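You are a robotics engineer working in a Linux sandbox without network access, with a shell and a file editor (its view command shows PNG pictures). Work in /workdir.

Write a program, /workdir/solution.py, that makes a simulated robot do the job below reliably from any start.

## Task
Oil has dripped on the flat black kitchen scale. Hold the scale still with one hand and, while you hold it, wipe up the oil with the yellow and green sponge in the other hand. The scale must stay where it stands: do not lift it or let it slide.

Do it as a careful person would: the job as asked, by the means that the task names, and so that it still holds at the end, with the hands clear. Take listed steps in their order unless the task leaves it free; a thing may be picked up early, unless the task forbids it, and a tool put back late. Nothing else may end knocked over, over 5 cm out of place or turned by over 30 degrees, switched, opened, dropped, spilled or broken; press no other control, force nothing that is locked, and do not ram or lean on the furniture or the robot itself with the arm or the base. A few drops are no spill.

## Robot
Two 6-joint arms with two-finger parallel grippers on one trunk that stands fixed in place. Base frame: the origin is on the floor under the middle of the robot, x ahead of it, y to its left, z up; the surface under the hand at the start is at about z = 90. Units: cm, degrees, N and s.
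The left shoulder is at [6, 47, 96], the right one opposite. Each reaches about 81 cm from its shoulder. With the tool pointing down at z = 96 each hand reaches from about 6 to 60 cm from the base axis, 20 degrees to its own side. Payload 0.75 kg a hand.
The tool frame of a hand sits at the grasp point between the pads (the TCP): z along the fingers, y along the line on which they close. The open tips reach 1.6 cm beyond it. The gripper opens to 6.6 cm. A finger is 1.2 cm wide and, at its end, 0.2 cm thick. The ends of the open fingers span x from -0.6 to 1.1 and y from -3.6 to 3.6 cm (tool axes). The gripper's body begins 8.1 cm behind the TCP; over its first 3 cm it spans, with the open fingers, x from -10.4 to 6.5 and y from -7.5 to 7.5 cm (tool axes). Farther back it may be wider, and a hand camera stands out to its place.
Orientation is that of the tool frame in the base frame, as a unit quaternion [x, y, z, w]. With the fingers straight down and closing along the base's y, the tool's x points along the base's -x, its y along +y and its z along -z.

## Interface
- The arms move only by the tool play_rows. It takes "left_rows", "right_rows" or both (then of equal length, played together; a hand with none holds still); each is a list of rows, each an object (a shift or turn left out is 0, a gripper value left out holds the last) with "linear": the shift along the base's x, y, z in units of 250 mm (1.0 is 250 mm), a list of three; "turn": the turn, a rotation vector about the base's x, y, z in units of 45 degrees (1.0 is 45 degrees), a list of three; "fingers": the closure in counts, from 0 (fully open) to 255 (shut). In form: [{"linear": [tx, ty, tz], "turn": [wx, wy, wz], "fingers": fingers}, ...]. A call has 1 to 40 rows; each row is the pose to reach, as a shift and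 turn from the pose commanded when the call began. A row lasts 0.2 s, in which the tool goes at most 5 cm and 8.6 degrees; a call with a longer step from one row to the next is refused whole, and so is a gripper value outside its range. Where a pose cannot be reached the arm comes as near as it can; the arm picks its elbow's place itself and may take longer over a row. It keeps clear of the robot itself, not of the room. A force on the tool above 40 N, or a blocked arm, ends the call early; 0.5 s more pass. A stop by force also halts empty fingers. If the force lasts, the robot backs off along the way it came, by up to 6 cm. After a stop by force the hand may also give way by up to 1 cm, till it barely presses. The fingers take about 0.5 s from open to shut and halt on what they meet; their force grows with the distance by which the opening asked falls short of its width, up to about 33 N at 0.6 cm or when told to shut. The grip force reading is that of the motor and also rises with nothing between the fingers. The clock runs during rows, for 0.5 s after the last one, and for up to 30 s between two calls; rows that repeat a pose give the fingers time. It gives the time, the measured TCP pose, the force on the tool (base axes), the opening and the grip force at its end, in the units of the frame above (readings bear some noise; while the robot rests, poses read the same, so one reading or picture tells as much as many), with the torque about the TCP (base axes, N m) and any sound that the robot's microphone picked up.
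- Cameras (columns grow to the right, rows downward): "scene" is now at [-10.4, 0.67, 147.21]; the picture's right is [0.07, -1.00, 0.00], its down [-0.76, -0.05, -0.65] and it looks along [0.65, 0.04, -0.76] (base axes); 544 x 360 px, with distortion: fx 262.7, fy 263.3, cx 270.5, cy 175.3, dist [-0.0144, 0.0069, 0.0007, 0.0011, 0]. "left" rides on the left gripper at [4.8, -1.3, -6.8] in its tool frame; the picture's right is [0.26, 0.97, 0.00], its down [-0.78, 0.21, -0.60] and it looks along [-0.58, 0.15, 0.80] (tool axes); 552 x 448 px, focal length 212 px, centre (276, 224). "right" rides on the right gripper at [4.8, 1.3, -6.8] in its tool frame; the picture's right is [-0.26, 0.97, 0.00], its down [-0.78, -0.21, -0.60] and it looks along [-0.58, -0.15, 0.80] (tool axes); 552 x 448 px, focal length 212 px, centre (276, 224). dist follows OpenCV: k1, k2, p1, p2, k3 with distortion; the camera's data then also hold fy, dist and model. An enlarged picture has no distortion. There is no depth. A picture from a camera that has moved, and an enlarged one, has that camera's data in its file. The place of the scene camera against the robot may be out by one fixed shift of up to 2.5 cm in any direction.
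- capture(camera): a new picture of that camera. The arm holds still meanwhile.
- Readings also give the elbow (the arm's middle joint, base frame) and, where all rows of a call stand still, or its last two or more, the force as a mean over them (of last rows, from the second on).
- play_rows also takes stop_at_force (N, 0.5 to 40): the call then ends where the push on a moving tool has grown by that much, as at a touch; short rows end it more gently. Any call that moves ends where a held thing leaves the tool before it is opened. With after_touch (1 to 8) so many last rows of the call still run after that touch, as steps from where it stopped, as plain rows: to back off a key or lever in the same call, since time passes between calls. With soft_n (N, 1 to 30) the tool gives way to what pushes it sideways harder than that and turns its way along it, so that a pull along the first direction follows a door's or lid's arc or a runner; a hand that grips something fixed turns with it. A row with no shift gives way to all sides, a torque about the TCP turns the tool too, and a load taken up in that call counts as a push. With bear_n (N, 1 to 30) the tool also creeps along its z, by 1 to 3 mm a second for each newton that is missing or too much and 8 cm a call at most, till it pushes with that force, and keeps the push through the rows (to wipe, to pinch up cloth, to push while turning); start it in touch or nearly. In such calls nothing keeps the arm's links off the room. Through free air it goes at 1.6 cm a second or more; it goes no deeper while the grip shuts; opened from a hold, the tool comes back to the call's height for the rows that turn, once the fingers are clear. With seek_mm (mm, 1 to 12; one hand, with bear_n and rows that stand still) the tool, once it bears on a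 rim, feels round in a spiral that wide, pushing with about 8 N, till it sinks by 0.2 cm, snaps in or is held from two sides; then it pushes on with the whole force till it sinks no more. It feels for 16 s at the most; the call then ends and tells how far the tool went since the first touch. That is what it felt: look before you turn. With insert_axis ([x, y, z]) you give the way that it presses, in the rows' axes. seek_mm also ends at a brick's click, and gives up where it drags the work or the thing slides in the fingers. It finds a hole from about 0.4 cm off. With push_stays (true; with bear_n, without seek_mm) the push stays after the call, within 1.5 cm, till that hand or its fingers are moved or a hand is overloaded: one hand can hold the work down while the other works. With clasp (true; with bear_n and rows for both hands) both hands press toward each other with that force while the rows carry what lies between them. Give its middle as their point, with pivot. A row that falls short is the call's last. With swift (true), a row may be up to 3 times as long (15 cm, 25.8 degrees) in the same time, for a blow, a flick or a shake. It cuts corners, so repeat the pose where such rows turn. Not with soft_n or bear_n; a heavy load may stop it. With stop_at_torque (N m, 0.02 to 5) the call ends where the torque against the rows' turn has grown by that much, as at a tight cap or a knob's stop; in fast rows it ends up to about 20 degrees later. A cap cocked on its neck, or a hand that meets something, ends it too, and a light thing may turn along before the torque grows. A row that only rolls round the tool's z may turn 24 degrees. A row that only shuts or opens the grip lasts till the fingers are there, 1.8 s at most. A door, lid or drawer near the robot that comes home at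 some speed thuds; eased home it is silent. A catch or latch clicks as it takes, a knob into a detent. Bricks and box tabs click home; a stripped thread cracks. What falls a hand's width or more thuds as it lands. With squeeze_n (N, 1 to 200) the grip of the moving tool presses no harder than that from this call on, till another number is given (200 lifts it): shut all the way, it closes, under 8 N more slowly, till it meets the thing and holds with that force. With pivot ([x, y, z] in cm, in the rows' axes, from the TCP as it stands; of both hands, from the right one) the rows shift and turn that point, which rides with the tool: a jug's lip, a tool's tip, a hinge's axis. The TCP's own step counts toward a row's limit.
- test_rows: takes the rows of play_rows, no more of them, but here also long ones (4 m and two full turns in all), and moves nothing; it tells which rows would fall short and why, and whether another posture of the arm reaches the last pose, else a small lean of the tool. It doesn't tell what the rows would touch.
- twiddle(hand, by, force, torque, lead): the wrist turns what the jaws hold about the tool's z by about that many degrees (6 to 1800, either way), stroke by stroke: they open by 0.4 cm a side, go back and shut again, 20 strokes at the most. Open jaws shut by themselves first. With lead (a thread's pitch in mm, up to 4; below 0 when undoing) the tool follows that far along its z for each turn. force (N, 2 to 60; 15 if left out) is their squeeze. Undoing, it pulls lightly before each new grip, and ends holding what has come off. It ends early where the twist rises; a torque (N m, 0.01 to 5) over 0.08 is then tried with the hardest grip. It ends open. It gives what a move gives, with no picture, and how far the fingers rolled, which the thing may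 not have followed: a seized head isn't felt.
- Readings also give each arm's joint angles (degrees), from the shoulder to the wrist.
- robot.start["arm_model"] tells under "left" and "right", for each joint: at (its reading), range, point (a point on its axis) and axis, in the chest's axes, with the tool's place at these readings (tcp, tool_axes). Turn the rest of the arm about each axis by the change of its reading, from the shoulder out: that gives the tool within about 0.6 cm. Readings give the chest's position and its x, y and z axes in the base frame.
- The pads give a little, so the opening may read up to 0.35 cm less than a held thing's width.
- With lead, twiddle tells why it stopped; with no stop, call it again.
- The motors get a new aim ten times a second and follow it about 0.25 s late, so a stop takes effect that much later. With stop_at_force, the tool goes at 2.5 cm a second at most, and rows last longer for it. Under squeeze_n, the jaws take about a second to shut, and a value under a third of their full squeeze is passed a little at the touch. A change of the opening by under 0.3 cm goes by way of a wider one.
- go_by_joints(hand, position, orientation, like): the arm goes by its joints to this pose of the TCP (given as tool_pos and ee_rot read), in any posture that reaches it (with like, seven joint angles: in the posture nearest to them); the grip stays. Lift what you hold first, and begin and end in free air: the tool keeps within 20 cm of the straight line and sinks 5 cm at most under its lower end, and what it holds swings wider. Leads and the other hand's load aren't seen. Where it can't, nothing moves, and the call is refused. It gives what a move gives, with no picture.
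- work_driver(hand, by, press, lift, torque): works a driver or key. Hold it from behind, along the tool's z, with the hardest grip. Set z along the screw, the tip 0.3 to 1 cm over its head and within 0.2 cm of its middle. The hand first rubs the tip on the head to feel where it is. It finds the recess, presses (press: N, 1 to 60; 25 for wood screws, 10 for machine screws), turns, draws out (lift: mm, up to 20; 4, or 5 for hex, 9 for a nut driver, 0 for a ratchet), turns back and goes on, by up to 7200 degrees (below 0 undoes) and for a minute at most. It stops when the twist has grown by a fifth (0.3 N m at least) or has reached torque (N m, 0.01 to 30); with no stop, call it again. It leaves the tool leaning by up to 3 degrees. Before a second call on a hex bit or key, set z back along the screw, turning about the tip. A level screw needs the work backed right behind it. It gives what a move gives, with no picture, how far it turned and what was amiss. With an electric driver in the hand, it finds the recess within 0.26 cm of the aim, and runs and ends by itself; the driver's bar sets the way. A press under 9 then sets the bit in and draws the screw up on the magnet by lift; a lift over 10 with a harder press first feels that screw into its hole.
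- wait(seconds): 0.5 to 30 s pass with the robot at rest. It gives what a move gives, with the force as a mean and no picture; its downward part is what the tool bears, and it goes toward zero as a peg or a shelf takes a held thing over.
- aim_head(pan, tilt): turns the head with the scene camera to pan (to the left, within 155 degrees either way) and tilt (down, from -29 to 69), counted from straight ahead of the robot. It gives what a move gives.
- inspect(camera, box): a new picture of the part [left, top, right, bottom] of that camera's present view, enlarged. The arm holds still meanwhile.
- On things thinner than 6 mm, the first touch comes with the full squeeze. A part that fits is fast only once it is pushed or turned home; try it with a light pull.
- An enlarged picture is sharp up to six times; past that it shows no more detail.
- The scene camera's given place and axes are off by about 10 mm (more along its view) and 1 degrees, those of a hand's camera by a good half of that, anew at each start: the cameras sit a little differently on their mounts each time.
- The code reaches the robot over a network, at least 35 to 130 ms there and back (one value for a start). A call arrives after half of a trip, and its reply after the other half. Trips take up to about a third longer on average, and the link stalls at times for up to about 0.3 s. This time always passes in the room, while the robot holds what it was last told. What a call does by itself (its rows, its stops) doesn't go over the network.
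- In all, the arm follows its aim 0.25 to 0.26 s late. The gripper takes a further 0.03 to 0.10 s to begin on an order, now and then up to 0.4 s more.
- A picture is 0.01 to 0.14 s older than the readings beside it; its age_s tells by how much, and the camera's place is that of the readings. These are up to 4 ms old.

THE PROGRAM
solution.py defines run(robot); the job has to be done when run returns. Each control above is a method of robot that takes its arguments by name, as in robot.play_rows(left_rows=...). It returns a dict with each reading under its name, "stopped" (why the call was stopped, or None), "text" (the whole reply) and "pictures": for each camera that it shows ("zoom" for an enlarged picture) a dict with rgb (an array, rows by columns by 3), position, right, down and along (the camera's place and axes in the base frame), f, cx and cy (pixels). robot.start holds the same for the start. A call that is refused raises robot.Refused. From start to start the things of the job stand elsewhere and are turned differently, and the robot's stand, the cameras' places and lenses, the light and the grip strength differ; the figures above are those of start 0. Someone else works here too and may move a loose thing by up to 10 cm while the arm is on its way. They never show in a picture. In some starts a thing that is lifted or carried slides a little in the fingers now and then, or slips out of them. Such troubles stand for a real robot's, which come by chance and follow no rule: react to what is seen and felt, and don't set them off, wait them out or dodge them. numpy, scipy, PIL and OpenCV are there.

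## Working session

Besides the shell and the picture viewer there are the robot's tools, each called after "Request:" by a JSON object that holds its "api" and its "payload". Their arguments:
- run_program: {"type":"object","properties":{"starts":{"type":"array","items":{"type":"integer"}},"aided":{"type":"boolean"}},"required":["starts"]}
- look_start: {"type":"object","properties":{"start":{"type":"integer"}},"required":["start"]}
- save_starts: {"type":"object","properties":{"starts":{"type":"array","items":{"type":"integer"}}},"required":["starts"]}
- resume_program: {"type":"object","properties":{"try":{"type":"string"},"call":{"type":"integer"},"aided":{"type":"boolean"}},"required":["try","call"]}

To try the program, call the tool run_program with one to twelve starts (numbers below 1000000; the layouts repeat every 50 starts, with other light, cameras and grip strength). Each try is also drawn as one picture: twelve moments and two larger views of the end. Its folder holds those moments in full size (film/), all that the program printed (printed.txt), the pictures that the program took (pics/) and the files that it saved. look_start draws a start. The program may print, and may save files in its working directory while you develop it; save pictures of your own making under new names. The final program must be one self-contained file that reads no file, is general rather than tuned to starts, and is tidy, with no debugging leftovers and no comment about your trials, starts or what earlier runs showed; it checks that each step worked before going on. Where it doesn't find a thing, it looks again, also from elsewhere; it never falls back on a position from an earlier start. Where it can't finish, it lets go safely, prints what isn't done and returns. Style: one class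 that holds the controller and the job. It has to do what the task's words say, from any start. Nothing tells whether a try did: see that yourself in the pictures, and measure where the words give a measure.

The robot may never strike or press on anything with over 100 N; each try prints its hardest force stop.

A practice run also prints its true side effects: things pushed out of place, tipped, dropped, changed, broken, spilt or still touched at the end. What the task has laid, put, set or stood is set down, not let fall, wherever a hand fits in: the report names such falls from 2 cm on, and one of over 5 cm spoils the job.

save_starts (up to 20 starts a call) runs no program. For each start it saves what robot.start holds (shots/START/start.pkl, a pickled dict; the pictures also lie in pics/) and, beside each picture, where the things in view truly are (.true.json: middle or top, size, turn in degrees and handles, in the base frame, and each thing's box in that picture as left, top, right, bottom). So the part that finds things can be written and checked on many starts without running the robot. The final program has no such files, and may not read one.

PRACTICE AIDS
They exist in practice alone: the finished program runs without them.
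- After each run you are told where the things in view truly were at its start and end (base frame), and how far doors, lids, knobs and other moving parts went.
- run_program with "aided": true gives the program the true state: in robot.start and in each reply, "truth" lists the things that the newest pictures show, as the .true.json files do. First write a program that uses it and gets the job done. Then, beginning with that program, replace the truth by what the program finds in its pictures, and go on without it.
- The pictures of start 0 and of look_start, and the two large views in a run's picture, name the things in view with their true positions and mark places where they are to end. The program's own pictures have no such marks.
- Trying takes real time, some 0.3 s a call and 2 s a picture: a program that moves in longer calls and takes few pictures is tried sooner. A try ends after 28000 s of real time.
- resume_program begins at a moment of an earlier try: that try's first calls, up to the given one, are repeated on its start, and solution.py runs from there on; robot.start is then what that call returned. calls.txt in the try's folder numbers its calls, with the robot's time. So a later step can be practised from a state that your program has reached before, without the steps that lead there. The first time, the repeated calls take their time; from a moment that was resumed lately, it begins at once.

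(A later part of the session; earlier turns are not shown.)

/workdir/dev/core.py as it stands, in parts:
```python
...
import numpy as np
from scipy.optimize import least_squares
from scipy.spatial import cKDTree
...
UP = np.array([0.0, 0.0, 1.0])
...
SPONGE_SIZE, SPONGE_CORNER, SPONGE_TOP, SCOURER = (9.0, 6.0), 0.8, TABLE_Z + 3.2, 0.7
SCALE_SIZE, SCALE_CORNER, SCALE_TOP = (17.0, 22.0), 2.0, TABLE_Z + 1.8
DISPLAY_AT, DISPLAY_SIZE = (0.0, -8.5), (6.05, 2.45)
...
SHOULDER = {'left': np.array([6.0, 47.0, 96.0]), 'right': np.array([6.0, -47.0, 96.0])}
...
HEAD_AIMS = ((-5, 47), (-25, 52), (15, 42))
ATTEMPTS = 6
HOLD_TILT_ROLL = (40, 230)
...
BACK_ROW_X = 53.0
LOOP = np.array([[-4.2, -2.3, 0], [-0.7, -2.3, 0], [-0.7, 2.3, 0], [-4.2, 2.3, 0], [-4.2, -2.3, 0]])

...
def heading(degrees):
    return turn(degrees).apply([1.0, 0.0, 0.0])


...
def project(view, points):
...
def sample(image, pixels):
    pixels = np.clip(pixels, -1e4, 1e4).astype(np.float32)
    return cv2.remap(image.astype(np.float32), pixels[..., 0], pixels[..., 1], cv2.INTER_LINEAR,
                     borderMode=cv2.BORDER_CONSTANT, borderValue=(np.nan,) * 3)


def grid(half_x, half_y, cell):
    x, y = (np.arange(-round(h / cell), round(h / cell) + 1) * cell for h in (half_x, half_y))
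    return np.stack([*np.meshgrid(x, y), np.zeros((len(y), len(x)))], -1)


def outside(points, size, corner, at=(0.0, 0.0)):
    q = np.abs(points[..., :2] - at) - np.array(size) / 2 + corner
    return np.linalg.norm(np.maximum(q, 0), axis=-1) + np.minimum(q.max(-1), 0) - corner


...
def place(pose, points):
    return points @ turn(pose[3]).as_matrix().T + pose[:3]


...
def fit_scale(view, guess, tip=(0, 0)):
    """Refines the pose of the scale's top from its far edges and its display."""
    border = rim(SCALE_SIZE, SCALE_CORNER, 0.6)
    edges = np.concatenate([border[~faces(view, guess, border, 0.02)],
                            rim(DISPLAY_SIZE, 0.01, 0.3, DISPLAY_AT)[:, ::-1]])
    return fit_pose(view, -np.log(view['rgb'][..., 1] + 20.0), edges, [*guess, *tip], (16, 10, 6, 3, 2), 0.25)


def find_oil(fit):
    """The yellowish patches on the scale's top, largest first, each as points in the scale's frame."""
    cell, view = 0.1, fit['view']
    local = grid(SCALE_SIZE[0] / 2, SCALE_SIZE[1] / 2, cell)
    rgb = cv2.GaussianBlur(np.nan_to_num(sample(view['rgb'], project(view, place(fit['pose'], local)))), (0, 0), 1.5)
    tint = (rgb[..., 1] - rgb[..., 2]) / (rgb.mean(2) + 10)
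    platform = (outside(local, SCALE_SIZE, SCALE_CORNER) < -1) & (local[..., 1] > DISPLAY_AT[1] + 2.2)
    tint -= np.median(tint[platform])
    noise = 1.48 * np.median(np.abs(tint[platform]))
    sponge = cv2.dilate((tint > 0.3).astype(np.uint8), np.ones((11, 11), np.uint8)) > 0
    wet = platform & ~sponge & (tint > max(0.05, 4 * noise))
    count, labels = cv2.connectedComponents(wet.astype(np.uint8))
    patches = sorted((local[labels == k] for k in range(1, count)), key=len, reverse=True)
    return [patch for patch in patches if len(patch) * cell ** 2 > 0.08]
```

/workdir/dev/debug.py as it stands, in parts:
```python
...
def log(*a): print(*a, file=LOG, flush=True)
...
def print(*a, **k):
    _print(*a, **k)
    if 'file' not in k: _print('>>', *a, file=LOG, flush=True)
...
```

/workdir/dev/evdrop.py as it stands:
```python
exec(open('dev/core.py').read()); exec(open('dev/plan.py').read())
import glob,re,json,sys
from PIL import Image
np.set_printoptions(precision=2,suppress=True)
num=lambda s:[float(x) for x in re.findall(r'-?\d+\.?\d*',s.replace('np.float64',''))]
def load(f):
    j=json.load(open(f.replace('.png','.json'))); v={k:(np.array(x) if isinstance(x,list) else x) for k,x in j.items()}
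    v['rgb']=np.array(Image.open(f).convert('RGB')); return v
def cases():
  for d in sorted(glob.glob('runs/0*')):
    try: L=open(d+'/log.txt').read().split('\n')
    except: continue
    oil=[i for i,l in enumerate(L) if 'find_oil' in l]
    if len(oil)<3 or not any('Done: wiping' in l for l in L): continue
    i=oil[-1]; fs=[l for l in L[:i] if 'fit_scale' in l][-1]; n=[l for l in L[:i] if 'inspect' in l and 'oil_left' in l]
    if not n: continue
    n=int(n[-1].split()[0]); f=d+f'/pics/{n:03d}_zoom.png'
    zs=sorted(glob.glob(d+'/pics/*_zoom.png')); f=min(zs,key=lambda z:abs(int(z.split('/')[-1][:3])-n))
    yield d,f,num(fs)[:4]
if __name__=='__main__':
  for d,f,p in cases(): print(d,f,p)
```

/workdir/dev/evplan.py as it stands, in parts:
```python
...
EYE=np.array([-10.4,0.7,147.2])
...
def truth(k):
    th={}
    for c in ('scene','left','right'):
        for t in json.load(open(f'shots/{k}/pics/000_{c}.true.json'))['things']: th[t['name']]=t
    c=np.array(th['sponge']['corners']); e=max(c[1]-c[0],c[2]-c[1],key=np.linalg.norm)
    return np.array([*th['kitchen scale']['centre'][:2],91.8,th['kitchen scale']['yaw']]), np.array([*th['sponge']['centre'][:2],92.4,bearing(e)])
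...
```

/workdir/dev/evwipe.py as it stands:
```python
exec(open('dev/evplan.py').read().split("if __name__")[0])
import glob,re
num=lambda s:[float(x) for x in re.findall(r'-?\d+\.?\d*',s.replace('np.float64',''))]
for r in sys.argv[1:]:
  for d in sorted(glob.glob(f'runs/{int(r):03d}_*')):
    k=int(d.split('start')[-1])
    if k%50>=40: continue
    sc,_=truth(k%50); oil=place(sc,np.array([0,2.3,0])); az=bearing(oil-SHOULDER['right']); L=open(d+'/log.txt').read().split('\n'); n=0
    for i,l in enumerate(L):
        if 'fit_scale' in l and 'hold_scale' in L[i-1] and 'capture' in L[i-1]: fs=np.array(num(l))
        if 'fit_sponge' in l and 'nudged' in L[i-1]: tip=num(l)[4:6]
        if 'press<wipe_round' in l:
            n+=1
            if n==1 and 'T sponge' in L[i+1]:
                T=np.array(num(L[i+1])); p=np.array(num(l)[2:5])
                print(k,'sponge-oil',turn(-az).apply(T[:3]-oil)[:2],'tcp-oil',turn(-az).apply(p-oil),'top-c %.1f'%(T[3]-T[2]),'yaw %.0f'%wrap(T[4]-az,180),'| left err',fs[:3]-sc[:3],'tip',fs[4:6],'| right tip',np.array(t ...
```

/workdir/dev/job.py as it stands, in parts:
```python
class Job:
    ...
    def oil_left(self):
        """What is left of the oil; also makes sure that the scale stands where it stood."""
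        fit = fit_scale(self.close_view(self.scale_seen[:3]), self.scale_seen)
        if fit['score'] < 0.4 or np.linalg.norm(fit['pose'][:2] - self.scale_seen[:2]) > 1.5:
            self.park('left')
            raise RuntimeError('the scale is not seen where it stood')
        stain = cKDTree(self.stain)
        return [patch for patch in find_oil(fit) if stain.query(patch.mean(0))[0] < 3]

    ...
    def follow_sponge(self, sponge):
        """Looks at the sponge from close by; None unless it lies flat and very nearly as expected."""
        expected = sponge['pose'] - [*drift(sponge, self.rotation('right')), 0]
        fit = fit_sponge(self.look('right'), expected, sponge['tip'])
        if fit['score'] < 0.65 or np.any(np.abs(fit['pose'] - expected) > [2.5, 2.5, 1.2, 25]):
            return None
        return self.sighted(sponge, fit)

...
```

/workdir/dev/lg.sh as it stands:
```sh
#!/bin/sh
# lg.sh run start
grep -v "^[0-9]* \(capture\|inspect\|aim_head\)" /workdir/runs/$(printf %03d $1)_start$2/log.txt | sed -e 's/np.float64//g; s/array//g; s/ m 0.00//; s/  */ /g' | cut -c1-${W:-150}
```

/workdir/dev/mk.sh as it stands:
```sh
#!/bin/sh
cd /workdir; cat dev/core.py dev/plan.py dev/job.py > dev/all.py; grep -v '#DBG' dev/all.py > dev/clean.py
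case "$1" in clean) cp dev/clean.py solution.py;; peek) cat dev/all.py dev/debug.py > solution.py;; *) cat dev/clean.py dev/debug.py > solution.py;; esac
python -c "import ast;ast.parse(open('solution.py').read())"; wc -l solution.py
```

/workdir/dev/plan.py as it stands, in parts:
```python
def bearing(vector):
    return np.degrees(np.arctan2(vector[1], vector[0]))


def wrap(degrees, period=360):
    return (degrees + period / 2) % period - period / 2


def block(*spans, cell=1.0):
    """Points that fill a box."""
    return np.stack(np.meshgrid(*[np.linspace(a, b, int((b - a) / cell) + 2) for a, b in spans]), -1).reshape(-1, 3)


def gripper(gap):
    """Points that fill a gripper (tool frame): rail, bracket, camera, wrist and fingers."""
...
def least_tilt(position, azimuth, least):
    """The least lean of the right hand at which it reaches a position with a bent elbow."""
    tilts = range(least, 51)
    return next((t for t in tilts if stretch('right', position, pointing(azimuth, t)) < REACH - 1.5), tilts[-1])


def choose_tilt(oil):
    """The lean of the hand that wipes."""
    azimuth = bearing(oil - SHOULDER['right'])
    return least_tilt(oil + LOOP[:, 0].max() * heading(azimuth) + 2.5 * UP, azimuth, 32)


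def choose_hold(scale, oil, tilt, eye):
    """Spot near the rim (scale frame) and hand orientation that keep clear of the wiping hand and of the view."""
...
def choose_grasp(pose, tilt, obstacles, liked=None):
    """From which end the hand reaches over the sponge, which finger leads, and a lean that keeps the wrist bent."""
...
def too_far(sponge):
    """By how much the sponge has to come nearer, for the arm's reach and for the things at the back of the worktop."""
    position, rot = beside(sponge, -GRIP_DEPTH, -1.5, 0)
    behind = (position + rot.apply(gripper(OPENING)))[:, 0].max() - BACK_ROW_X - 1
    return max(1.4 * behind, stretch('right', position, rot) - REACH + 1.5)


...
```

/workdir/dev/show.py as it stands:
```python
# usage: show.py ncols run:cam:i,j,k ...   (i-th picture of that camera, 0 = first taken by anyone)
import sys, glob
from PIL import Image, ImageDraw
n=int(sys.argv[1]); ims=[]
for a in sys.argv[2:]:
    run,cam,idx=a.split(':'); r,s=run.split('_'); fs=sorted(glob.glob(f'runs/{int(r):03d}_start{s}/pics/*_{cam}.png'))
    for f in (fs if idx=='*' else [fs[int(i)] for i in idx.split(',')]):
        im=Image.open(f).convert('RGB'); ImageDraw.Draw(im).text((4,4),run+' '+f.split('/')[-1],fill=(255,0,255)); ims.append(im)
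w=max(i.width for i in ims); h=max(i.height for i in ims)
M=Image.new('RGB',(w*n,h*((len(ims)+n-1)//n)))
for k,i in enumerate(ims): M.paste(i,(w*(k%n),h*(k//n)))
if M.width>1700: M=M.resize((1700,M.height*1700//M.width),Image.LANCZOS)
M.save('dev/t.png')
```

```bash
cd /workdir && sed -i "s/'nudged' in L\[i-1\]/'take_sponge' in L[i-1]/" dev/evwipe.py && python dev/evwipe.py 21
```

```text
50 sponge-oil [-2.5 -2.1] tcp-oil [-4.3 -2.2  2.5] top-c 1.6 yaw 1 | left err [-0.1 -0.  -0.4] tip [-1.5 -0.6] | right tip [0.5 1.9]
53 sponge-oil [-2.1 -2.4] tcp-oil [-3.  -2.2  3.1] top-c 1.6 yaw 1 | left err [ 0.6  0.9 -0.5] tip [-0.9 -2.9] | right tip [-1.5  0.3]
54 sponge-oil [-3.4 -3. ] tcp-oil [-4.3 -2.8  2.5] top-c 1.8 yaw -5 | left err [-0.2 -0.1 -0.6] tip [-2.5  0.1] | right tip [4.  3.4]
56 sponge-oil [-2.4 -2.6] tcp-oil [-4.3 -2.6  2.9] top-c 1.6 yaw -7 | left err [-0.1 -0.1 -0.3] tip [-1.2 -2.5] | right tip [4.2 1.1]
58 sponge-oil [-3.1 -1.8] tcp-oil [-4.5 -1.7  2.8] top-c 1.7 yaw 1 | left err [-0.8 -0.1 -0.9] tip [-3.4 -0.7] | right tip [0.9 1.6]
59 sponge-oil [-1.4 -2.7] tcp-oil [-3.  -2.2  3.1] top-c 1.6 yaw -5 | left err [0.5 0.9 0.3] tip [ 3.7 -2.4] | right tip [0.7 0.8]
60 sponge-oil [-3.9 -2.4] tcp-oil [-5.1 -2.2  2.2] top-c 1.7 yaw -4 | left err [-0.5 -0.7 -0.3] tip [-1.6  0.4] | right tip [1.8 2.7]
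62 sponge-oil [-3.7 -3.1] tcp-oil [-4.7 -2.6  3. ] top-c 1.7 yaw -3 | left err [-0.5 -0.9 -0.3] tip [-4.9  1.1] | right tip [1.4 3. ]
64 sponge-oil [-3.1 -2.4] tcp-oil [-4.9 -2.8  2.5] top-c 1.7 yaw 1 | left err [-0.4 -0.6 -0.5] tip [-2.9  2. ] | right tip [-0.4 -2.4]
67 sponge-oil [-2.8 -2.2] tcp-oil [-4.2 -2.6  2.4] top-c 1.6 yaw -1 | left err [-0.3 -0.5  0.6] tip [-1.5 -1. ] | right tip [ 0.9 -2.6]
68 sponge-oil [-1.5 -2.6] tcp-oil [-3.5 -3.   2.4] top-c 1.6 yaw -1 | left err [0.5 0.1 0.8] tip [ 1.3 -0.8] | right tip [ 1.1 -1.4]
74 sponge-oil [-1.4 -1.1] tcp-oil [-3.5 -2.2  2.9] top-c 1.7 yaw 7 | left err [ 0.4  0.6 -0.4] tip [-1.1 -2.1] | right tip [-4.1 -2.6]
```

```bash
cd /workdir && python - <<'E'
import glob,re
num=lambda s:[float(x) for x in re.findall(r'-?\d+\.?\d*',s.replace('np.float64',''))]
for d in sorted(glob.glob('runs/02[01]_*')+glob.glob('runs/019_*')):
    L=open(d+'/log.txt').read().split('\n'); out=d[5:]
    for i,l in enumerate(L):
        if 'fit_sponge' in l and 'capture' in L[i-1]:
            v=num(l); w=L[i-1].split()[2]
            tag='H' if 'approach' in w and 'search' in w else 'R' if 'set_down' in w else 'S' if 'search' in w else 'f'
            out+=f' | {tag} z{v[2]:.1f} [{v[4]:.0f},{v[5]:.0f}]'
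    print(out)
E
```

```text
019_start0 | f z94.4 [0,-0] | f z94.0 [1,2] | f z94.4 [0,-0] | f z94.0 [1,2] | f z94.4 [0,-0] | f z94.1 [1,2] | f z94.3 [0,-0] | f z94.0 [1,2] | f z94.6 [0,-0] | f z94.0 [1,2] | f z94.5 [0,-0] | f z94.1 [2,2] | f z93.7 [1,1] | f z93.5 [1,1] | f z93.5 [1,1] | R z93.6 [0,2] | f z93.8 [2,3]
019_start1 | f z94.4 [-0,-0] | f z94.5 [-3,-0] | f z94.2 [-3,0] | f z94.0 [-3,0] | f z93.9 [-2,1] | R z93.8 [0,1] | f z94.1 [-0,-1]
019_start16 | f z96.1 [0,0] | f z95.6 [5,7] | f z95.7 [5,8] | f z95.6 [5,8] | f z95.4 [6,7] | R z93.7 [8,2] | f z93.9 [8,2]
019_start24 | f z96.7 [0,0] | f z95.0 [-4,-2] | f z96.7 [0,-0] | f z94.9 [-5,-2] | f z94.5 [-5,-3] | f z94.4 [-5,-3] | f z94.5 [-5,-2] | R z94.1 [-4,-2] | f z94.3 [-3,-2]
019_start32 | f z96.5 [-0,0] | f z94.8 [0,2] | f z94.5 [0,3] | f z94.2 [1,3] | f z94.2 [1,3] | R z93.8 [2,2] | f z94.0 [1,2]
019_start5 | f z97.9 [-0,0] | f z93.6 [-0,-3] | f z97.9 [-0,0] | f z93.5 [-0,-3] | f z93.3 [-0,-2] | f z93.0 [0,-1] | f z93.1 [0,-2] | R z93.4 [-2,-1] | f z93.6 [-3,-1]
020_start0 | f z94.3 [0,-0] | f z94.0 [1,2] | f z94.5 [0,-0] | f z94.0 [1,2]
020_start15 | f z96.0 [0,0] | f z94.5 [-1,-1] | f z95.8 [0,0] | f z94.6 [-1,-1]
020_start24 | f z96.6 [0,-0] | f z95.1 [-4,-2] | f z96.6 [0,0] | f z95.1 [-4,-2]
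020_start5 | f z97.8 [-0,0] | f z93.6 [-0,-2] | f z97.9 [-0,0] | f z94.0 [-2,5]
021_start50 | f z96.8 [-0,0] | H z94.0 [1,2] | H z93.8 [1,1] | f z97.0 [-0,0] | H z94.0 [1,2] | f z93.7 [0,2] | f z93.6 [0,2] | f z93.6 [0,2] | R z93.8 [0,1] | S z94.0 [1,2]
021_start53 | f z97.1 [-0,-0] | H z94.5 [-1,-0] | f z93.9 [-2,-1] | f z93.8 [-2,-1] | f z94.0 [-1,0] | R z93.8 [-1,-1] | S z94.0 [-0,-1]
021_start54 | f z96.8 [-0,0] | H z93.9 [4,3] | f z93.8 [3,4] | f z93.6 [3,4] | f z93.4 [4,3] | R z93.6 [4,2] | S z93.8 [5,1]
021_start56 | f z95.0 [0,-0] | H z94.3 [4,0] | f z94.0 [4,1] | f z93.7 [4,1] | f z93.7 [4,1] | R z95.1 [8,-13] | S z93.8 [1,-1]
021_start58 | f z94.3 [0,-0] | H z94.1 [2,1] | f z93.7 [2,1] | f z93.6 [1,1] | f z93.5 [1,2] | R z93.8 [2,3] | S z94.0 [3,3]
021_start59 | f z95.6 [0,-0] | H z94.2 [1,-0] | f z94.0 [1,0] | f z93.8 [1,1] | R z93.5 [1,0] | S z93.7 [0,-1]
021_start60 | f z93.7 [-0,-0] | H z93.4 [2,3] | f z93.4 [2,3] | f z93.3 [2,3] | f z93.2 [2,3] | R z93.5 [2,2] | S z93.7 [3,2]
021_start62 | f z95.7 [-0,-0] | H z94.3 [1,3] | f z94.1 [1,3] | f z94.0 [1,3] | f z93.9 [1,3] | R z94.9 [1,2] | R z93.8 [1,2] | S z94.0 [2,2]
021_start64 | f z96.0 [-0,0] | H z94.1 [0,-4] | f z93.8 [-0,-4] | f z93.6 [-1,-4] | f z93.5 [-0,-2] | R z93.8 [1,-1] | S z94.0 [3,-2]
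021_start67 | f z92.5 [-0,-0] | H z93.9 [1,-4] | f z93.7 [1,-4] | f z93.5 [0,-3] | f z93.3 [1,-3] | R z93.7 [3,-3] | S z93.8 [3,-3]
021_start68 | f z96.0 [0,0] | H z94.1 [1,-3] | f z93.8 [1,-3] | f z93.6 [0,-3] | f z93.6 [1,-1] | R z93.8 [2,-3] | S z94.0 [2,-4]
021_start74 | f z95.7 [-0,0] | H z94.7 [-4,-2] | H z93.3 [-4,-3] | f z95.7 [-0,0] | H z94.7 [-4,-2] | f z94.5 [-4,-2] | f z94.4 [-4,-2] | f z94.6 [-4,-3] | R z94.0 [-4,-3] | S z94.2 [-3,-2]
```

```bash
cd /workdir && grep -h -o "stopped.*\|[A-Za-z ]*left the[A-Za-z ]*" runs/018_start16/log.txt runs/018_start16/printed.txt | head; grep -n -i "slip\|Setback" runs/018_start16/log.txt | cut -c1-300 | head; cat > dev/evmis.py <<'E'
exec(open('dev/evplan.py').read().split("if __name__")[0])
import pickle
for k in range(40):
    sc,sp=truth(k); sp[2]=SPONGE_TOP; oil=place(sc,np.array([0,2.3,0])); t=choose_tilt(oil)
    spot,R=choose_hold(sc,oil,t,EYE); at=place(sc,spot); P=at-1.6*R.apply(UP)+R.apply(gripper(0))
    ob=cKDTree(np.concatenate([place(sc,block((-8.5,8.5),(-11,11),(0,0))),P]))
    g=choose_grasp(sp,t,ob)
    print(k,t,g['tilt'],'tw %.0f'%wrap(g['pose'][3]-bearing(sp[:3]-SHOULDER['right'])),sp[:2],'far %.1f'%too_far(g),'yaw %.0f'%sc[3],end=' || ' if k%2==0 else '\n')
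s=pickle.load(open('shots/0/start.pkl','rb')); print([j['range'] for j in s['arm_model']['right']['joints']] if 'joints' in s['arm_model']['right'] else s['arm_model']['right'])
E
python dev/evmis.py; ls runs | sed 's/.*start//' | sort -n | uniq | tr '\n' ' '
```

```text
91:>> Setback: the sponge slipped out of the fingers.
0 39 39 tw 57 [47.  -7.9] far 5.8 yaw -90 || 1 39 39 tw -60 [42.6 -6.5] far -5.5 yaw -90
2 32 32 tw -42 [ 46.9 -18.8] far -4.2 yaw -40 || 3 32 32 tw 15 [ 30.5 -15.8] far -22.5 yaw -90
4 32 32 tw 17 [ 34.5 -13.1] far -17.0 yaw -85 || 5 33 33 tw -99 [ 44.9 -11.5] far 1.2 yaw -107
6 32 32 tw -60 [ 33.4 -15.6] far -16.7 yaw -17 || 7 32 32 tw -43 [ 41.4 -10.7] far -11.6 yaw 168
8 32 32 tw 58 [ 37.6 -24.1] far -9.1 yaw -121 || 9 32 32 tw -55 [ 29.  -17.4] far -21.2 yaw -90
10 36 36 tw 47 [ 39.8 -15.8] far -6.9 yaw -90 || 11 43 43 tw 9 [ 33.8 -22.9] far -21.8 yaw -6
12 32 32 tw 28 [ 38.5 -13.3] far -10.3 yaw 86 || 13 43 43 tw 9 [46.7 -8.6] far -3.4 yaw 2
14 40 40 tw -28 [ 29.5 -15.4] far -26.6 yaw -72 || 15 32 32 tw -35 [ 46.9 -13.2] far -4.9 yaw -85
16 32 32 tw -87 [ 45.8 -24.6] far -2.7 yaw -150 || 17 32 32 tw -7 [ 39.9 -27.4] far -14.9 yaw 65
18 32 32 tw -43 [ 30.8 -23. ] far -26.2 yaw -9 || 19 32 32 tw 84 [ 27.7 -19.4] far -15.9 yaw 104
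20 32 32 tw 52 [ 34.  -26.9] far -15.1 yaw 71 || 21 32 32 tw 45 [ 40.1 -33.3] far -9.1 yaw -84
22 34 34 tw 15 [27.2 -9.2] far -23.1 yaw -106 || 23 47 47 tw -46 [ 42.4 -19.8] far -15.1 yaw 60
24 32 32 tw 57 [ 44.9 -10. ] far 2.5 yaw -90 || 25 32 32 tw 25 [ 45.8 -23.9] far -3.2 yaw -104
26 32 32 tw 29 [ 39.  -25.5] far -11.5 yaw -1 || 27 32 32 tw 38 [ 40.7 -20.5] far -7.0 yaw -90
28 32 32 tw -88 [ 36.9 -26.7] far -15.5 yaw -90 || 29 32 32 tw 30 [ 27.2 -22.3] far -25.5 yaw -51
30 32 32 tw -19 [ 34.8 -19.4] far -22.1 yaw -179 || 31 39 39 tw -56 [ 43.9 -17.1] far -10.1 yaw -2
32 40 40 tw -87 [ 45. -22.] far -5.2 yaw 99 || 33 41 41 tw 29 [ 39.  -16.7] far -10.7 yaw 3
34 32 32 tw 59 [ 40.2 -19.7] far -4.6 yaw 7 || 35 35 35 tw 44 [ 41.7 -15.2] far -4.6 yaw 101
36 32 32 tw -84 [ 37.8 -16.7] far -9.9 yaw -97 || 37 32 32 tw 18 [ 40.6 -19.5] far -10.2 yaw 18
38 32 32 tw 73 [ 28.6 -19.8] far -17.0 yaw 171 || 39 32 32 tw 23 [ 38.6 -28.3] far -13.6 yaw -90
{'at': [-37.68, 2.58, 0.0, 84.63, -0.03, 94.97, -37.71], 'range': [[-175.0, 175.0], [-104.0, 70.0], [0.0, 0.0], [2.0, 178.0], [-175.0, 175.0], [-105.0, 126.0], [-175.0, 175.0]], 'point': [[6.0, -47.0, -4.8], [6.0, -47.0, 0.0], [6.0, -47.0, 0.0], [11.78, -51.46, 29.7], [27.59, -63.67, 30.67], [35.49, -69.78, 31.16], [35.17, -69.54, 20.69]], 'axis': [[0.0, 0.0, 1.0], [0.6112, 0.7915, 0.0], [0.0, 0.0, 0.0], [0.6112, 0.7915, 0.0], [0.7905, -0.6105, 0.0486], [0.6112, 0.7915, -0.0006], [-0.0306, 0.0229, -0.9993]], 'slides': [False, False, False, False, False, False, False], 'tcp': [34.89, -69.32, 11.2], 'tool_axes': [[-0.9996, -0.0001, 0.0298], [0.0005, 0.9997, 0.0229], [-0.0298, 0.0229, -0.9993]]}
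0 1 2 3 5 7 8 11 13 15 16 19 23 24 29 32 33 50 53 54 56 58 59 60 62 64 67 68 74 
```

```bash
cd /workdir && sed -n 86,92p runs/018_start16/log.txt | cut -c1-420; grep -h "stop" runs/*/log.txt | cut -c1-260 | sort | uniq | head -8
```

```text
      T sponge [44.8, -5.5, 93.8] top 96.0 yaw 31
44 59.3 press<wipe_round r [43.84 -6.93 94.71] st 46.8 F [0.2, 0.3, 8.5] gap 0.46 10.7 H  
      T sponge [44.9, -5.5, 93.4] top 95.2 yaw 30
45 64.5 press<wipe_round r [43.9  -6.67 93.67] st 46.5 F [-0.8, 0.2, 6.4] gap 0.33 7.3 H  
      T sponge [45.3, -5.2, 94.8] top 98.8 yaw 22
>> Setback: the sponge slipped out of the fingers.
46 66.2 park<take_sponge r [44.07 -6.85 93.66] st 46.5 F [4.9, 4.6, 10.2] gap 6.6 0.0 H  
26 31.1 move r [ 43.3  -17.76  99.2 ] st 46.1 F [-11.2, -10.5, -3.0] gap 0.0 17.9 - stopped in row 4 (right hand): the held thing left the tool; the commanded pose is now the measured one ['stopped in row 4 (right hand): the held thing left the tool; the comma
27 34.2 move r [ 40.82 -10.09  98.39] st 52.4 F [13.6, 16.4, 1.9] gap 0.0 14.6 - stopped in row 6 (right hand): the held thing left the tool; the commanded pose is now the measured one ['stopped in row 6 (right hand): the held thing left the tool; the commande
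47 67.8 move<rise r [ 25.91 -22.11  97.36] st 31.1 F [-0.1, 0.0, 0.2] gap 0.0 16.5 - stopped in row 2 (right hand): the held thing left the tool; the commanded pose is now the measured one ['stopped in row 2 (right hand): the held thing left the tool; the comm
```

```bash
cd /workdir && cp dev/core.py dev/core_v21.py && cp dev/plan.py dev/plan_v21.py && cp dev/job.py dev/job_v21.py && python - <<'E'
import re
c=open('dev/core.py').read()
c=c.replace("from scipy.optimize import least_squares","from scipy import ndimage\nfrom scipy.optimize import least_squares")
c=c.replace("LOOP = np.array([[-4.2, -2.3, 0], [-0.7, -2.3, 0], [-0.7, 2.3, 0], [-4.2, 2.3, 0], [-4.2, -2.3, 0]])",
 "LOOP = np.array([[-4.0, -2.0, 0], [0.0, -2.0, 0], [0.0, 3.3, 0], [-4.0, 3.3, 0], [-4.0, -2.0, 0]])")
c=c.replace("ATTEMPTS = 6","ATTEMPTS = 8")
i=c.index("def find_oil")
c=c[:i]+'''def find_oil(fit):
    """The yellowish patches and shiny drops on the scale's top, largest first, each as points in the scale's frame."""
    cell, view = 0.1, fit['view']
    local = grid(SCALE_SIZE[0] / 2, SCALE_SIZE[1] / 2, cell)
    platform = (outside(local, SCALE_SIZE, SCALE_CORNER) < -1) & (local[..., 1] > DISPLAY_AT[1] + 2.2)
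    top = np.nan_to_num(sample(view['rgb'], project(view, place(fit['pose'], local))))
    rgb = cv2.GaussianBlur(top, (0, 0), 1.5)
    tint = (rgb[..., 1] - rgb[..., 2]) / (rgb.mean(2) + 10)
    tint -= np.median(tint[platform])
    noise = 1.48 * np.median(np.abs(tint[platform]))
    shine = cv2.GaussianBlur(np.log(top.mean(2) + 10), (0, 0), 0.5)
    shine -= ndimage.median_filter(shine, 15)
    lettering, sponge = ndimage.maximum_filter(shine > 0.7, 11), ndimage.maximum_filter(tint > 0.3, 11)
    drops = ndimage.binary_opening(shine > 0.12, np.ones((3, 3))) & ~lettering
    labels, count = ndimage.label(platform & ~sponge & (drops | (tint > max(0.05, 4 * noise))))
    patches = sorted((local[labels == k + 1] for k in range(count)), key=len, reverse=True)
    return [patch for patch in patches if len(patch) * cell ** 2 > 0.08]
'''
open('dev/core.py','w').write(c)
p=open('dev/plan.py').read()
p=p.replace("least_tilt(oil + LOOP[:, 0].max() * heading(azimuth) + 2.5 * UP, azimuth, 32)","least_tilt(oil - 0.7 * heading(azimuth) + 2.5 * UP, azimuth, 32)")
open('dev/plan.py','w').write(p)
j=open('dev/job.py').read()
j=j.replace("""        if fit['score'] < 0.65 or np.any(np.abs(fit['pose'] - expected) > [2.5, 2.5, 1.2, 25]):
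            return None
""","""        askew = np.linalg.norm(fit['tip'] - sponge['tip']) > 8
        if fit['score'] < 0.65 or askew or np.any(np.abs(fit['pose'] - expected) > [2.5, 2.5, 1.2, 25]):
            return None
""")
j=j.replace("stain.query(patch.mean(0))[0] < 3]","stain.query(patch)[0].min() < 1.5]")
open('dev/job.py','w').write(j)
E
cat > dev/evdrop3.py <<'E'
exec(open('dev/evdrop.py').read().split("if __name__")[0])
import time
for d,_,p in cases():
    zs=sorted(glob.glob(d+'/pics/*_zoom.png'))
    if 'self.peek' in open(d+'/solution.py').read(): continue
    f0=fit_scale(load(zs[0]),p); f1=fit_scale(load(zs[-1]),p)
    if min(f0['score'],f1['score'])<.5: continue
    t=time.time(); st=find_oil(f0)[0]; dt=time.time()-t; T=cKDTree(st)
    print(d[5:],len(st),[(len(q),q.mean(0)[:2].round(1).tolist(),round(T.query(q)[0].min(),1)) for q in find_oil(f1)],'%.2f'%dt)
E
python dev/evdrop3.py | sed 's/np.float64//g'
```

```text
009_start0 1972 [] 0.11
021_start50 1911 [] 0.11
021_start53 1917 [(67, [6.8, -5.9], (8.2))] 0.11
021_start54 2084 [(19, [-2.3, 0.6], (0.1))] 0.11
021_start56 1910 [] 0.11
021_start58 1946 [] 0.11
021_start59 1946 [(150, [6.8, -5.7], (7.6))] 0.12
021_start60 1912 [] 0.12
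021_start62 1910 [] 0.11
021_start64 2058 [] 0.11
021_start67 1963 [] 0.12
021_start74 1973 [(10, [6.3, -6.1], (8.3))] 0.11
```

```bash
cd /workdir && dev/mk.sh
```

```text
862 solution.py
```

Request:
{"api": "run_program", "payload": {"starts": [20,21,22,25,26,27,28,30,31,34,35,36]}}

```text
start 20: the program ran to its end; ended at 93 s after 65 calls; force stops 0; side effects: none; picture: runs/022_start20/film.png
truly, at the start (base frame, cm): sponge middle [34.0, -26.9, 91.6]; kitchen scale middle [43.9, 5.6, 90.9], turned 71.0 degrees; kitchen scale tare button middle [53.8, 8.0, 91.9], slid to -0.0 (shut 0.0, open 0.2); jug of lye solution middle [64.0, 30.0, 97.2], turned 110.0 degrees
truly, at the end (base frame, cm): sponge middle [34.3, -26.3, 91.6]; kitchen scale middle [44.0, 5.5, 90.9], turned 71.0 degrees; splash goggles middle [56.6, 49.1, 91.9], turned -87.0 degrees; jug of lye solution middle [64.0, 30.0, 97.2], turned 110.0 degrees; cordless stick blender middle [67.5, -38.5, 108.5], turned -90.0 degrees; kitchen scale tare button middle [53.9, 7.9, 91.9], slid to -0.0 (shut 0.0, open 0.2); saucepan of soap batter middle [68.5, -31.4, 96.3], turned -90.0 degrees; lid middle [68.0, 54.0, 113.3], turned -70.0 degrees
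truly, parts that move: kitchen scale tare button slides from 0 (shut) to 2 (open) mm: -0 at the start, -0 to -0 on the way, -0 at the end
Done: wiping up the oil.
Done: putting the sponge back.
Done: taking the hands away.

start 21: the program ran to its end; ended at 91 s after 64 calls; force stops 0; side effects: none; picture: runs/022_start21/film.png
truly, at the start (base frame, cm): sponge middle [40.1, -33.3, 91.6]; kitchen scale middle [44.0, -1.1, 90.9], turned -84.0 degrees; kitchen scale tare button middle [36.0, -7.4, 91.9], slid to -0.0 (shut 0.0, open 0.2); cordless stick blender middle [67.5, -43.5, 108.5], turned -90.0 degrees; saucepan of soap batter middle [68.5, -36.5, 96.3], turned -90.0 degrees; jug of lye solution middle [64.0, 25.0, 97.2], turned 110.0 degrees
truly, at the end (base frame, cm): sponge middle [40.5, -33.0, 91.6]; kitchen scale middle [44.0, -1.2, 90.9], turned -84.0 degrees; splash goggles middle [56.6, 44.1, 91.9], turned -87.0 degrees; kitchen scale tare button middle [36.1, -7.5, 91.9], slid to -0.0 (shut 0.0, open 0.2); cordless stick blender middle [67.5, -43.5, 108.5], turned -90.0 degrees; jug of lye solution middle [64.0, 25.0, 97.2], turned 110.0 degrees; lid middle [68.0, 49.0, 113.3], turned -70.0 degrees; saucepan of soap batter middle [68.5, -36.5, 96.3], turned -90.0 degrees; bottle of olive oil middle [68.0, 49.0, 101.9], turned -70.0 degrees
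truly, parts that move: kitchen scale tare button slides from 0 (shut) to 2 (open) mm: -0 at the start, -0 to -0 on the way, -0 at the end
Done: wiping up the oil.
Done: putting the sponge back.
Done: taking the hands away.

start 22: the program ran to its end; ended at 90 s after 64 calls; force stops 0; side effects: none; picture: runs/022_start22/film.png
truly, at the start (base frame, cm): sponge middle [27.2, -9.2, 91.6]; kitchen scale middle [42.0, 9.3, 90.9], turned -106.0 degrees; kitchen scale tare button middle [32.2, 6.3, 91.9], slid to -0.0 (shut 0.0, open 0.2)
truly, at the end (base frame, cm): sponge middle [30.5, -8.3, 91.6]; kitchen scale middle [42.1, 9.2, 90.9], turned -106.0 degrees; kitchen scale tare button middle [32.3, 6.3, 91.9], slid to -0.0 (shut 0.0, open 0.2); splash goggles middle [56.6, 54.1, 91.9], turned -87.0 degrees; jug of lye solution middle [64.0, 35.0, 97.2], turned 110.0 degrees; cordless stick blender middle [67.5, -33.5, 108.5], turned -90.0 degrees
truly, parts that move: kitchen scale tare button slides from 0 (shut) to 2 (open) mm: -0 at the start, -0 to -0 on the way, -0 at the end
Done: wiping up the oil.
Done: putting the sponge back.
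Done: taking the hands away.

start 25: the program ran to its end; ended at 90 s after 65 calls; force stops 0; side effects: none; picture: runs/022_start25/film.png
truly, at the start (base frame, cm): sponge middle [45.8, -23.9, 91.6]; kitchen scale middle [44.4, 5.6, 90.9], turned -104.0 degrees; kitchen scale tare button middle [34.7, 2.3, 91.9], slid to -0.0 (shut 0.0, open 0.2); cordless stick blender middle [67.5, -38.5, 108.5], turned -90.0 degrees; jug of lye solution middle [64.0, 30.0, 97.2], turned 110.0 degrees
truly, at the end (base frame, cm): sponge middle [43.8, -23.4, 91.6]; kitchen scale middle [44.5, 5.6, 90.9], turned -104.0 degrees; kitchen scale tare button middle [34.8, 2.2, 91.9], slid to -0.0 (shut 0.0, open 0.2); splash goggles middle [56.6, 49.1, 91.9], turned -87.0 degrees; jug of lye solution middle [64.0, 30.0, 97.2], turned 110.0 degrees; cordless stick blender middle [67.5, -38.5, 108.5], turned -90.0 degrees
truly, parts that move: kitchen scale tare button slides from 0 (shut) to 2 (open) mm: -0 at the start, -0 to -0 on the way, -0 at the end
Done: wiping up the oil.
Done: putting the sponge back.
Done: taking the hands away.

start 26: the program ran to its end; ended at 91 s after 66 calls; force stops 0; side effects: none; picture: runs/022_start26/film.png
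truly, at the start (base frame, cm): sponge middle [39.0, -25.5, 91.6]; kitchen scale middle [46.8, -0.4, 90.9], turned -1.0 degrees; kitchen scale tare button middle [52.2, -9.1, 91.9], slid to -0.0 (shut 0.0, open 0.2); cordless stick blender middle [72.5, -43.5, 108.5], turned -90.0 degrees
truly, at the end (base frame, cm): sponge middle [38.9, -24.6, 91.6]; kitchen scale middle [47.0, -0.4, 90.9], turned 0.0 degrees; splash goggles middle [61.6, 44.1, 91.9], turned -87.0 degrees; kitchen scale tare button middle [52.5, -9.0, 91.9], slid to -0.0 (shut 0.0, open 0.2); cordless stick blender middle [72.5, -43.5, 108.5], turned -90.0 degrees; jug of lye solution middle [69.0, 25.0, 97.2], turned 110.0 degrees
truly, parts that move: kitchen scale tare button slides from 0 (shut) to 2 (open) mm: -0 at the start, -0 to -0 on the way, -0 at the end
Done: wiping up the oil.
Done: putting the sponge back.
Done: taking the hands away.

start 27: the program ran to its end; ended at 90 s after 65 calls; force stops 0; side effects: none; picture: runs/022_start27/film.png
truly, at the start (base frame, cm): sponge middle [40.7, -20.5, 91.6]; kitchen scale middle [43.0, 5.0, 90.9], turned -90.0 degrees; kitchen scale tare button middle [34.4, -0.5, 91.9], slid to -0.0 (shut 0.0, open 0.2); cordless stick blender middle [67.5, -38.5, 108.5], turned -90.0 degrees; jug of lye solution middle [64.0, 30.0, 97.2], turned 110.0 degrees; saucepan of soap batter middle [68.5, -31.4, 96.3], turned -90.0 degrees
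truly, at the end (base frame, cm): sponge middle [40.7, -20.0, 91.6]; kitchen scale middle [43.1, 4.9, 90.9], turned -90.0 degrees; splash goggles middle [56.6, 49.1, 91.9], turned -87.0 degrees; jug of lye solution middle [64.0, 30.0, 97.2], turned 110.0 degrees; cordless stick blender middle [67.5, -38.5, 108.5], turned -90.0 degrees; kitchen scale tare button middle [34.5, -0.6, 91.9], slid to -0.0 (shut 0.0, open 0.2); saucepan of soap batter middle [68.5, -31.4, 96.3], turned -90.0 degrees
truly, parts that move: kitchen scale tare button slides from 0 (shut) to 2 (open) mm: -0 at the start, -0 to -0 on the way, -0 at the end
Done: wiping up the oil.
Done: putting the sponge back.
Done: taking the hands away.

start 28: the program ran to its end; ended at 148 s after 103 calls; force stops 0; side effects: none; picture: runs/022_start28/film.png
truly, at the start (base frame, cm): sponge middle [36.9, -26.7, 91.6]; kitchen scale middle [43.0, 5.0, 90.9], turned -90.0 degrees; kitchen scale tare button middle [34.4, -0.5, 91.9], slid to -0.0 (shut 0.0, open 0.2); cordless stick blender middle [67.5, -38.5, 108.5], turned -90.0 degrees; saucepan of soap batter middle [68.5, -31.4, 96.3], turned -90.0 degrees; jug of lye solution middle [64.0, 30.0, 97.2], turned 110.0 degrees
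truly, at the end (base frame, cm): sponge middle [37.2, -27.2, 91.6]; kitchen scale middle [43.1, 4.9, 90.9], turned -90.0 degrees; splash goggles middle [56.6, 49.1, 91.9], turned -87.0 degrees; jug of lye solution middle [64.0, 30.0, 97.2], turned 110.0 degrees; kitchen scale tare button middle [34.5, -0.6, 91.9], slid to -0.0 (shut 0.0, open 0.2); cordless stick blender middle [67.5, -38.5, 108.5], turned -90.0 degrees; saucepan of soap batter middle [68.5, -31.4, 96.3], turned -90.0 degrees
truly, parts that move: kitchen scale tare button slides from 0 (shut) to 2 (open) mm: -0 at the start, -0 to -0 on the way, -0 at the end
Done: wiping up the oil.
Setback: the right hand was stopped: stopped in row 1 (right hand): the held thing left the tool; the commanded pose is now the measured one.
Done: putting the sponge back.
Done: taking the hands away.

start 30: the program ran to its end; ended at 90 s after 65 calls; force stops 0; side effects: none; picture: runs/022_start30/film.png
truly, at the start (base frame, cm): sponge middle [34.8, -19.4, 91.6]; kitchen scale middle [43.4, 3.4, 90.9], turned -179.0 degrees; kitchen scale tare button middle [37.7, 11.9, 91.9], slid to -0.0 (shut 0.0, open 0.2); cordless stick blender middle [67.5, -38.5, 108.5], turned -90.0 degrees; jug of lye solution middle [64.0, 30.0, 97.2], turned 110.0 degrees; saucepan of soap batter middle [68.5, -31.4, 96.3], turned -90.0 degrees
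truly, at the end (base frame, cm): sponge middle [34.9, -19.4, 91.6]; kitchen scale middle [43.4, 3.4, 90.9], turned -179.0 degrees; kitchen scale tare button middle [37.8, 11.9, 91.9], slid to -0.0 (shut 0.0, open 0.2); splash goggles middle [56.6, 49.1, 91.9], turned -87.0 degrees; jug of lye solution middle [64.0, 30.0, 97.2], turned 110.0 degrees; cordless stick blender middle [67.5, -38.5, 108.5], turned -90.0 degrees; saucepan of soap batter middle [68.5, -31.4, 96.3], turned -90.0 degrees
truly, parts that move: kitchen scale tare button slides from 0 (shut) to 2 (open) mm: -0 at the start, -0 to -0 on the way, -0 at the end; induction plate heat dial turns from 210 (shut) to 0 (open) degrees: 210 at the start, 210 to 210 on the way, 210 at the end
Done: wiping up the oil.
Done: putting the sponge back.
Done: taking the hands away.

start 31: the program ran to its end; ended at 97 s after 69 calls; force stops 0; side effects: none; picture: runs/022_start31/film.png
truly, at the start (base frame, cm): sponge middle [43.9, -17.1, 91.6]; kitchen scale middle [42.7, 9.3, 90.9], turned -2.0 degrees; kitchen scale tare button middle [47.9, 0.5, 91.9], slid to -0.0 (shut 0.0, open 0.2); jug of lye solution middle [64.0, 35.0, 97.2], turned 110.0 degrees
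truly, at the end (base frame, cm): sponge middle [44.3, -17.2, 91.6]; kitchen scale middle [42.8, 9.3, 90.9], turned -2.0 degrees; splash goggles middle [56.6, 54.1, 91.9], turned -87.0 degrees; jug of lye solution middle [64.0, 35.0, 97.2], turned 110.0 degrees; cordless stick blender middle [67.5, -33.5, 108.5], turned -90.0 degrees; kitchen scale tare button middle [48.0, 0.5, 91.9], slid to -0.0 (shut 0.0, open 0.2)
truly, parts that move: kitchen scale tare button slides from 0 (shut) to 2 (open) mm: -0 at the start, -0 to -0 on the way, -0 at the end
Done: wiping up the oil.
Done: putting the sponge back.
Done: taking the hands away.

start 34: the program ran to its end; ended at 169 s after 136 calls; force stops 0; side effects: none; picture: runs/022_start34/film.png
truly, at the start (base frame, cm): sponge middle [40.2, -19.7, 91.6]; kitchen scale middle [43.6, 5.6, 90.9], turned 7.0 degrees; cordless stick blender middle [67.5, -38.5, 108.5], turned -90.0 degrees; jug of lye solution middle [64.0, 30.0, 97.2], turned 110.0 degrees
truly, at the end (base frame, cm): sponge middle [39.5, -18.9, 91.6]; kitchen scale middle [43.6, 5.5, 90.9], turned 7.0 degrees; splash goggles middle [56.6, 49.1, 91.9], turned -87.0 degrees; jug of lye solution middle [64.0, 30.0, 97.2], turned 110.0 degrees; cordless stick blender middle [67.5, -38.5, 108.5], turned -90.0 degrees; lid middle [68.0, 54.0, 113.3], turned -70.0 degrees; saucepan of soap batter middle [68.5, -31.5, 96.3], turned -90.0 degrees
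truly, parts that move: kitchen scale tare button slides from 0 (shut) to 2 (open) mm: -0 at the start, -0 to -0 on the way, -0 at the end
Setback: the scale is not seen where it stood.
Setback: no scale with oil on it was found.
Setback: no scale with oil on it was found.
Setback: no scale with oil on it was found.
Setback: no scale with oil on it was found.
Setback: no scale with oil on it was found.
Setback: no scale with oil on it was found.
Setback: no scale with oil on it was found.
Not done: wiping up the oil.
Done: putting the sponge back.
Done: taking the hands away.

start 35: the program ran to its end; ended at 90 s after 64 calls; force stops 0; side effects: none; picture: runs/022_start35/film.png
truly, at the start (base frame, cm): sponge middle [41.7, -15.2, 91.6]; kitchen scale middle [44.6, 11.0, 90.9], turned 101.0 degrees; kitchen scale tare button middle [52.0, 18.0, 91.9], slid to -0.0 (shut 0.0, open 0.2); probe thermometer middle [58.0, -87.1, 90.9], turned -90.0 degrees; jug of lye solution middle [64.0, 35.0, 97.2], turned 110.0 degrees
truly, at the end (base frame, cm): sponge middle [42.1, -14.7, 91.6]; kitchen scale middle [44.7, 10.9, 90.9], turned 101.0 degrees; kitchen scale tare button middle [52.1, 18.0, 91.9], slid to -0.0 (shut 0.0, open 0.2); splash goggles middle [56.6, 54.1, 91.9], turned -87.0 degrees; jug of lye solution middle [64.0, 35.0, 97.2], turned 110.0 degrees; cordless stick blender middle [67.5, -33.5, 108.5], turned -90.0 degrees
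truly, parts that move: kitchen scale tare button slides from 0 (shut) to 2 (open) mm: -0 at the start, -0 to -0 on the way, -0 at the end; induction plate heat dial turns from 210 (shut) to 0 (open) degrees: 210 at the start, 210 to 210 on the way, 210 at the end
Done: wiping up the oil.
Done: putting the sponge back.
Done: taking the hands away.

start 36: the program ran to its end; ended at 158 s after 106 calls; force stops 0; side effects: none; picture: runs/022_start36/film.png
truly, at the start (base frame, cm): sponge middle [37.8, -16.7, 91.6]; kitchen scale middle [42.9, 6.9, 90.9], turned -97.0 degrees; kitchen scale tare button middle [33.7, 2.5, 91.9], slid to -0.0 (shut 0.0, open 0.2); jug of lye solution middle [64.0, 30.0, 97.2], turned 110.0 degrees
truly, at the end (base frame, cm): sponge middle [38.1, -16.8, 91.6]; kitchen scale middle [43.1, 6.7, 90.9], turned -97.0 degrees; splash goggles middle [56.6, 49.1, 91.9], turned -87.0 degrees; kitchen scale tare button middle [33.8, 2.3, 91.9], slid to -0.0 (shut 0.0, open 0.2); jug of lye solution middle [64.0, 30.0, 97.2], turned 110.0 degrees; cordless stick blender middle [67.5, -38.5, 108.5], turned -90.0 degrees; lid middle [68.0, 54.0, 113.3], turned -70.0 degrees
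truly, parts that move: kitchen scale tare button slides from 0 (shut) to 2 (open) mm: -0 at the start, -0 to -0 on the way, -0 at the end
Done: wiping up the oil.
Setback: the sponge does not lie as it lay.
Done: putting the sponge back.
Done: taking the hands away.
```

```bash
cd /workdir; python dev/sm.py 22; W=170 dev/lg.sh 22 34 | grep "fit_scale\|find_scale\|find_oil\|>>" | head -24; python dev/show.py 3 22_34:zoom:0,1,2
```

```text
20: oil[19.44]
   G t32 tw53 y0 nudged sc0.99 dz0.1 dyaw1 roll 2.62 gap 4.09 c0 y0 oil[18.98] oil[] g4.09 | rel c0 t0 sc1.00 dz-0.1
21: oil[20.25]
   G t32 tw47 y0 nudged sc0.96 dz-0.0 dyaw2 roll 4.37 gap 3.84 c0 y0 oil[19.83] oil[] g3.84 | rel c0 t0 sc1.00 dz-0.2
22: oil[20.2]
   G t32 tw16 y0 nudged sc0.99 dz0.1 dyaw3 roll 3.21 gap 4.26 c0 y0 oil[20.28] oil[] g4.26 | rel c0 t0 sc1.00 dz-0.0
25: oil[19.69]
   G t32 tw24 y0 nudged sc0.96 dz-0.1 dyaw-1 roll 2.24 gap 3.85 c0 y0 oil[19.85] oil[] g3.7 | rel c0 t0 sc1.00 dz-0.1
26: oil[20.06]
   G t32 tw30 y0 nudged sc0.99 dz0.1 dyaw4 roll 0.53 gap 4.03 c0 y0 oil[19.49] oil[] g3.46 | rel c0 t0 sc0.99 dz0.6
27: oil[18.03]
   G t32 tw39 y0 nudged sc0.96 dz0.0 dyaw1 roll 1.48 gap 4.15 c0 y0 oil[17.77] oil[] g4.15 | rel c0 t0 sc1.00 dz-0.1
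28: oil[19.72]
   G t32 tw-88 y0 nudged sc0.98 dz-0.1 dyaw-4 roll 4.39 gap 3.94 c0 y0 oil[18.52, 2.2, 0.15] oil[0.89] g3.94 | rel c0 t0 sc0.48 dz1.1 !!the right hand was stopped: stopped in row 1 (right hand): the held thing left the tool; the commanded pose is now the measured one.
   G t32 tw-95 y0 nudged sc0.98 dz-0.1 dyaw-5 roll 5.00 gap 3.94 c0 y0 | rel c0 t0 sc1.00 dz-0.1
30: oil[18.97]
   G t32 tw-19 y0 nudged sc1.00 dz-0.2 dyaw-1 roll 4.62 gap 4.06 c0 y0 oil[18.38] oil[] g3.43 | rel c0 t0 sc1.00 dz-0.1
31: oil[18.01]
   G t39 tw-58 y0 nudged sc0.98 dz-0.2 dyaw-2 roll 4.15 gap 4.49 c0 y0 oil[16.57, 0.85] oil[0.3] g4.44 | rel c0 t0 sc1.00 dz0.3
34: oil[21.11]
   G t32 tw59 y0 nudged sc0.97 dz0.1 dyaw3 roll 0.28 gap 3.89 c0 y0 oil[19.7] !!the scale is not seen where it stood. !!no scale with oil on it was found. !!no scale with oil on it was found. !!no scale with oil on it was found. !!no scale with oil on it was found. !!no scale with oil on it was found. !!no scale with oil on it was found. !!no scale with oil on it was found. !!wiping up the oil. | rel c0 t0 sc1.00 dz0.1
35: oil[18.57]
   G t36 tw42 y0 nudged sc0.96 dz0.1 dyaw3 roll 1.72 gap 3.66 c0 y0 oil[17.14, 0.3] oil[0.34, 0.1] g3.51 | rel c0 t0 sc0.97 dz-0.2
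36: oil[19.51]
   G t33 tw-85 y0 nudged sc0.99 dz-0.1 dyaw-6 roll 14.6 gap 4.13 c0 y0 oil[18.95, 2.1, 0.19] oil[4.92, 0.35] g4.06 | rel c0 t0 sc1.00 dz-0.4 | rel c0 t0 sc1.00 dz-0.4 | rel c0 t0 !!the sponge does not lie as it lay.
   G t33 tw-114 y0 nudged sc0.96 dz-0.2 dyaw-7 roll 15.8 gap 4.3 c0 y0 | rel c0 t0 sc1.00 dz-0.4
 fit_scale [45.03 6.03 92.74 6.97] tip [-0. 0.] sc 1.00 seen 1.00
 find_scale 0.7473582482500294
 fit_scale [44.63 5.97 93.21 7. ] tip [-0. -0.] sc 0.86 seen 1.00
 find_oil [(21.11, ([0.27, 2.14]), ([5.2, 5.9]))]
 fit_scale [44.65 5.09 92.47 10.17] tip [2.97 0.75] sc 0.96 seen 0.89
 find_scale 0.5849006898017828
 fit_scale [44.11 5.33 92.93 15.01] tip [0.6 2.52] sc 0.80 seen 0.83
 fit_scale [45.11 6.04 92.81 7.01] tip [-0. -0.] sc 0.48 seen 1.00
 find_oil [(19.7, ([0.19, 2.16]), ([5.1, 5.7]))]
 fit_scale [45.1 6.02 92.83 6.87] tip [-0. -0.] sc 0.40 seen 1.00
>> Setback: the scale is not seen where it stood.
 fit_scale [43.34 8.38 91.81 97.63] tip [-0. -0.] sc 0.43 seen 1.00
 find_scale 0.5877369412343936
 fit_scale [43.47 8.11 91.86 97.43] tip [-0. -0.] sc 0.43 seen 1.00
 find_scale 0.576679199799346
 fit_scale [43.3 8.73 91.53 97.49] tip [ 0. -0.] sc 0.36 seen 1.00
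 find_scale 0.5969721917731867
 fit_scale [ 42.85 5.61 92.42 100.07] tip [0.42 0.58] sc 0.28 seen 0.55
 find_scale 0.47989059752344665
>> Setback: no scale with oil on it was found.
 fit_scale [43.31 8.39 91.85 97.33] tip [ 0. -0.] sc 0.43 seen 1.00
 find_scale 0.5846215210686683
 fit_scale [43.45 8.1 91.88 97.5 ] tip [ 0. -0.] sc 0.43 seen 1.00
 find_scale 0.5694078152868609
```

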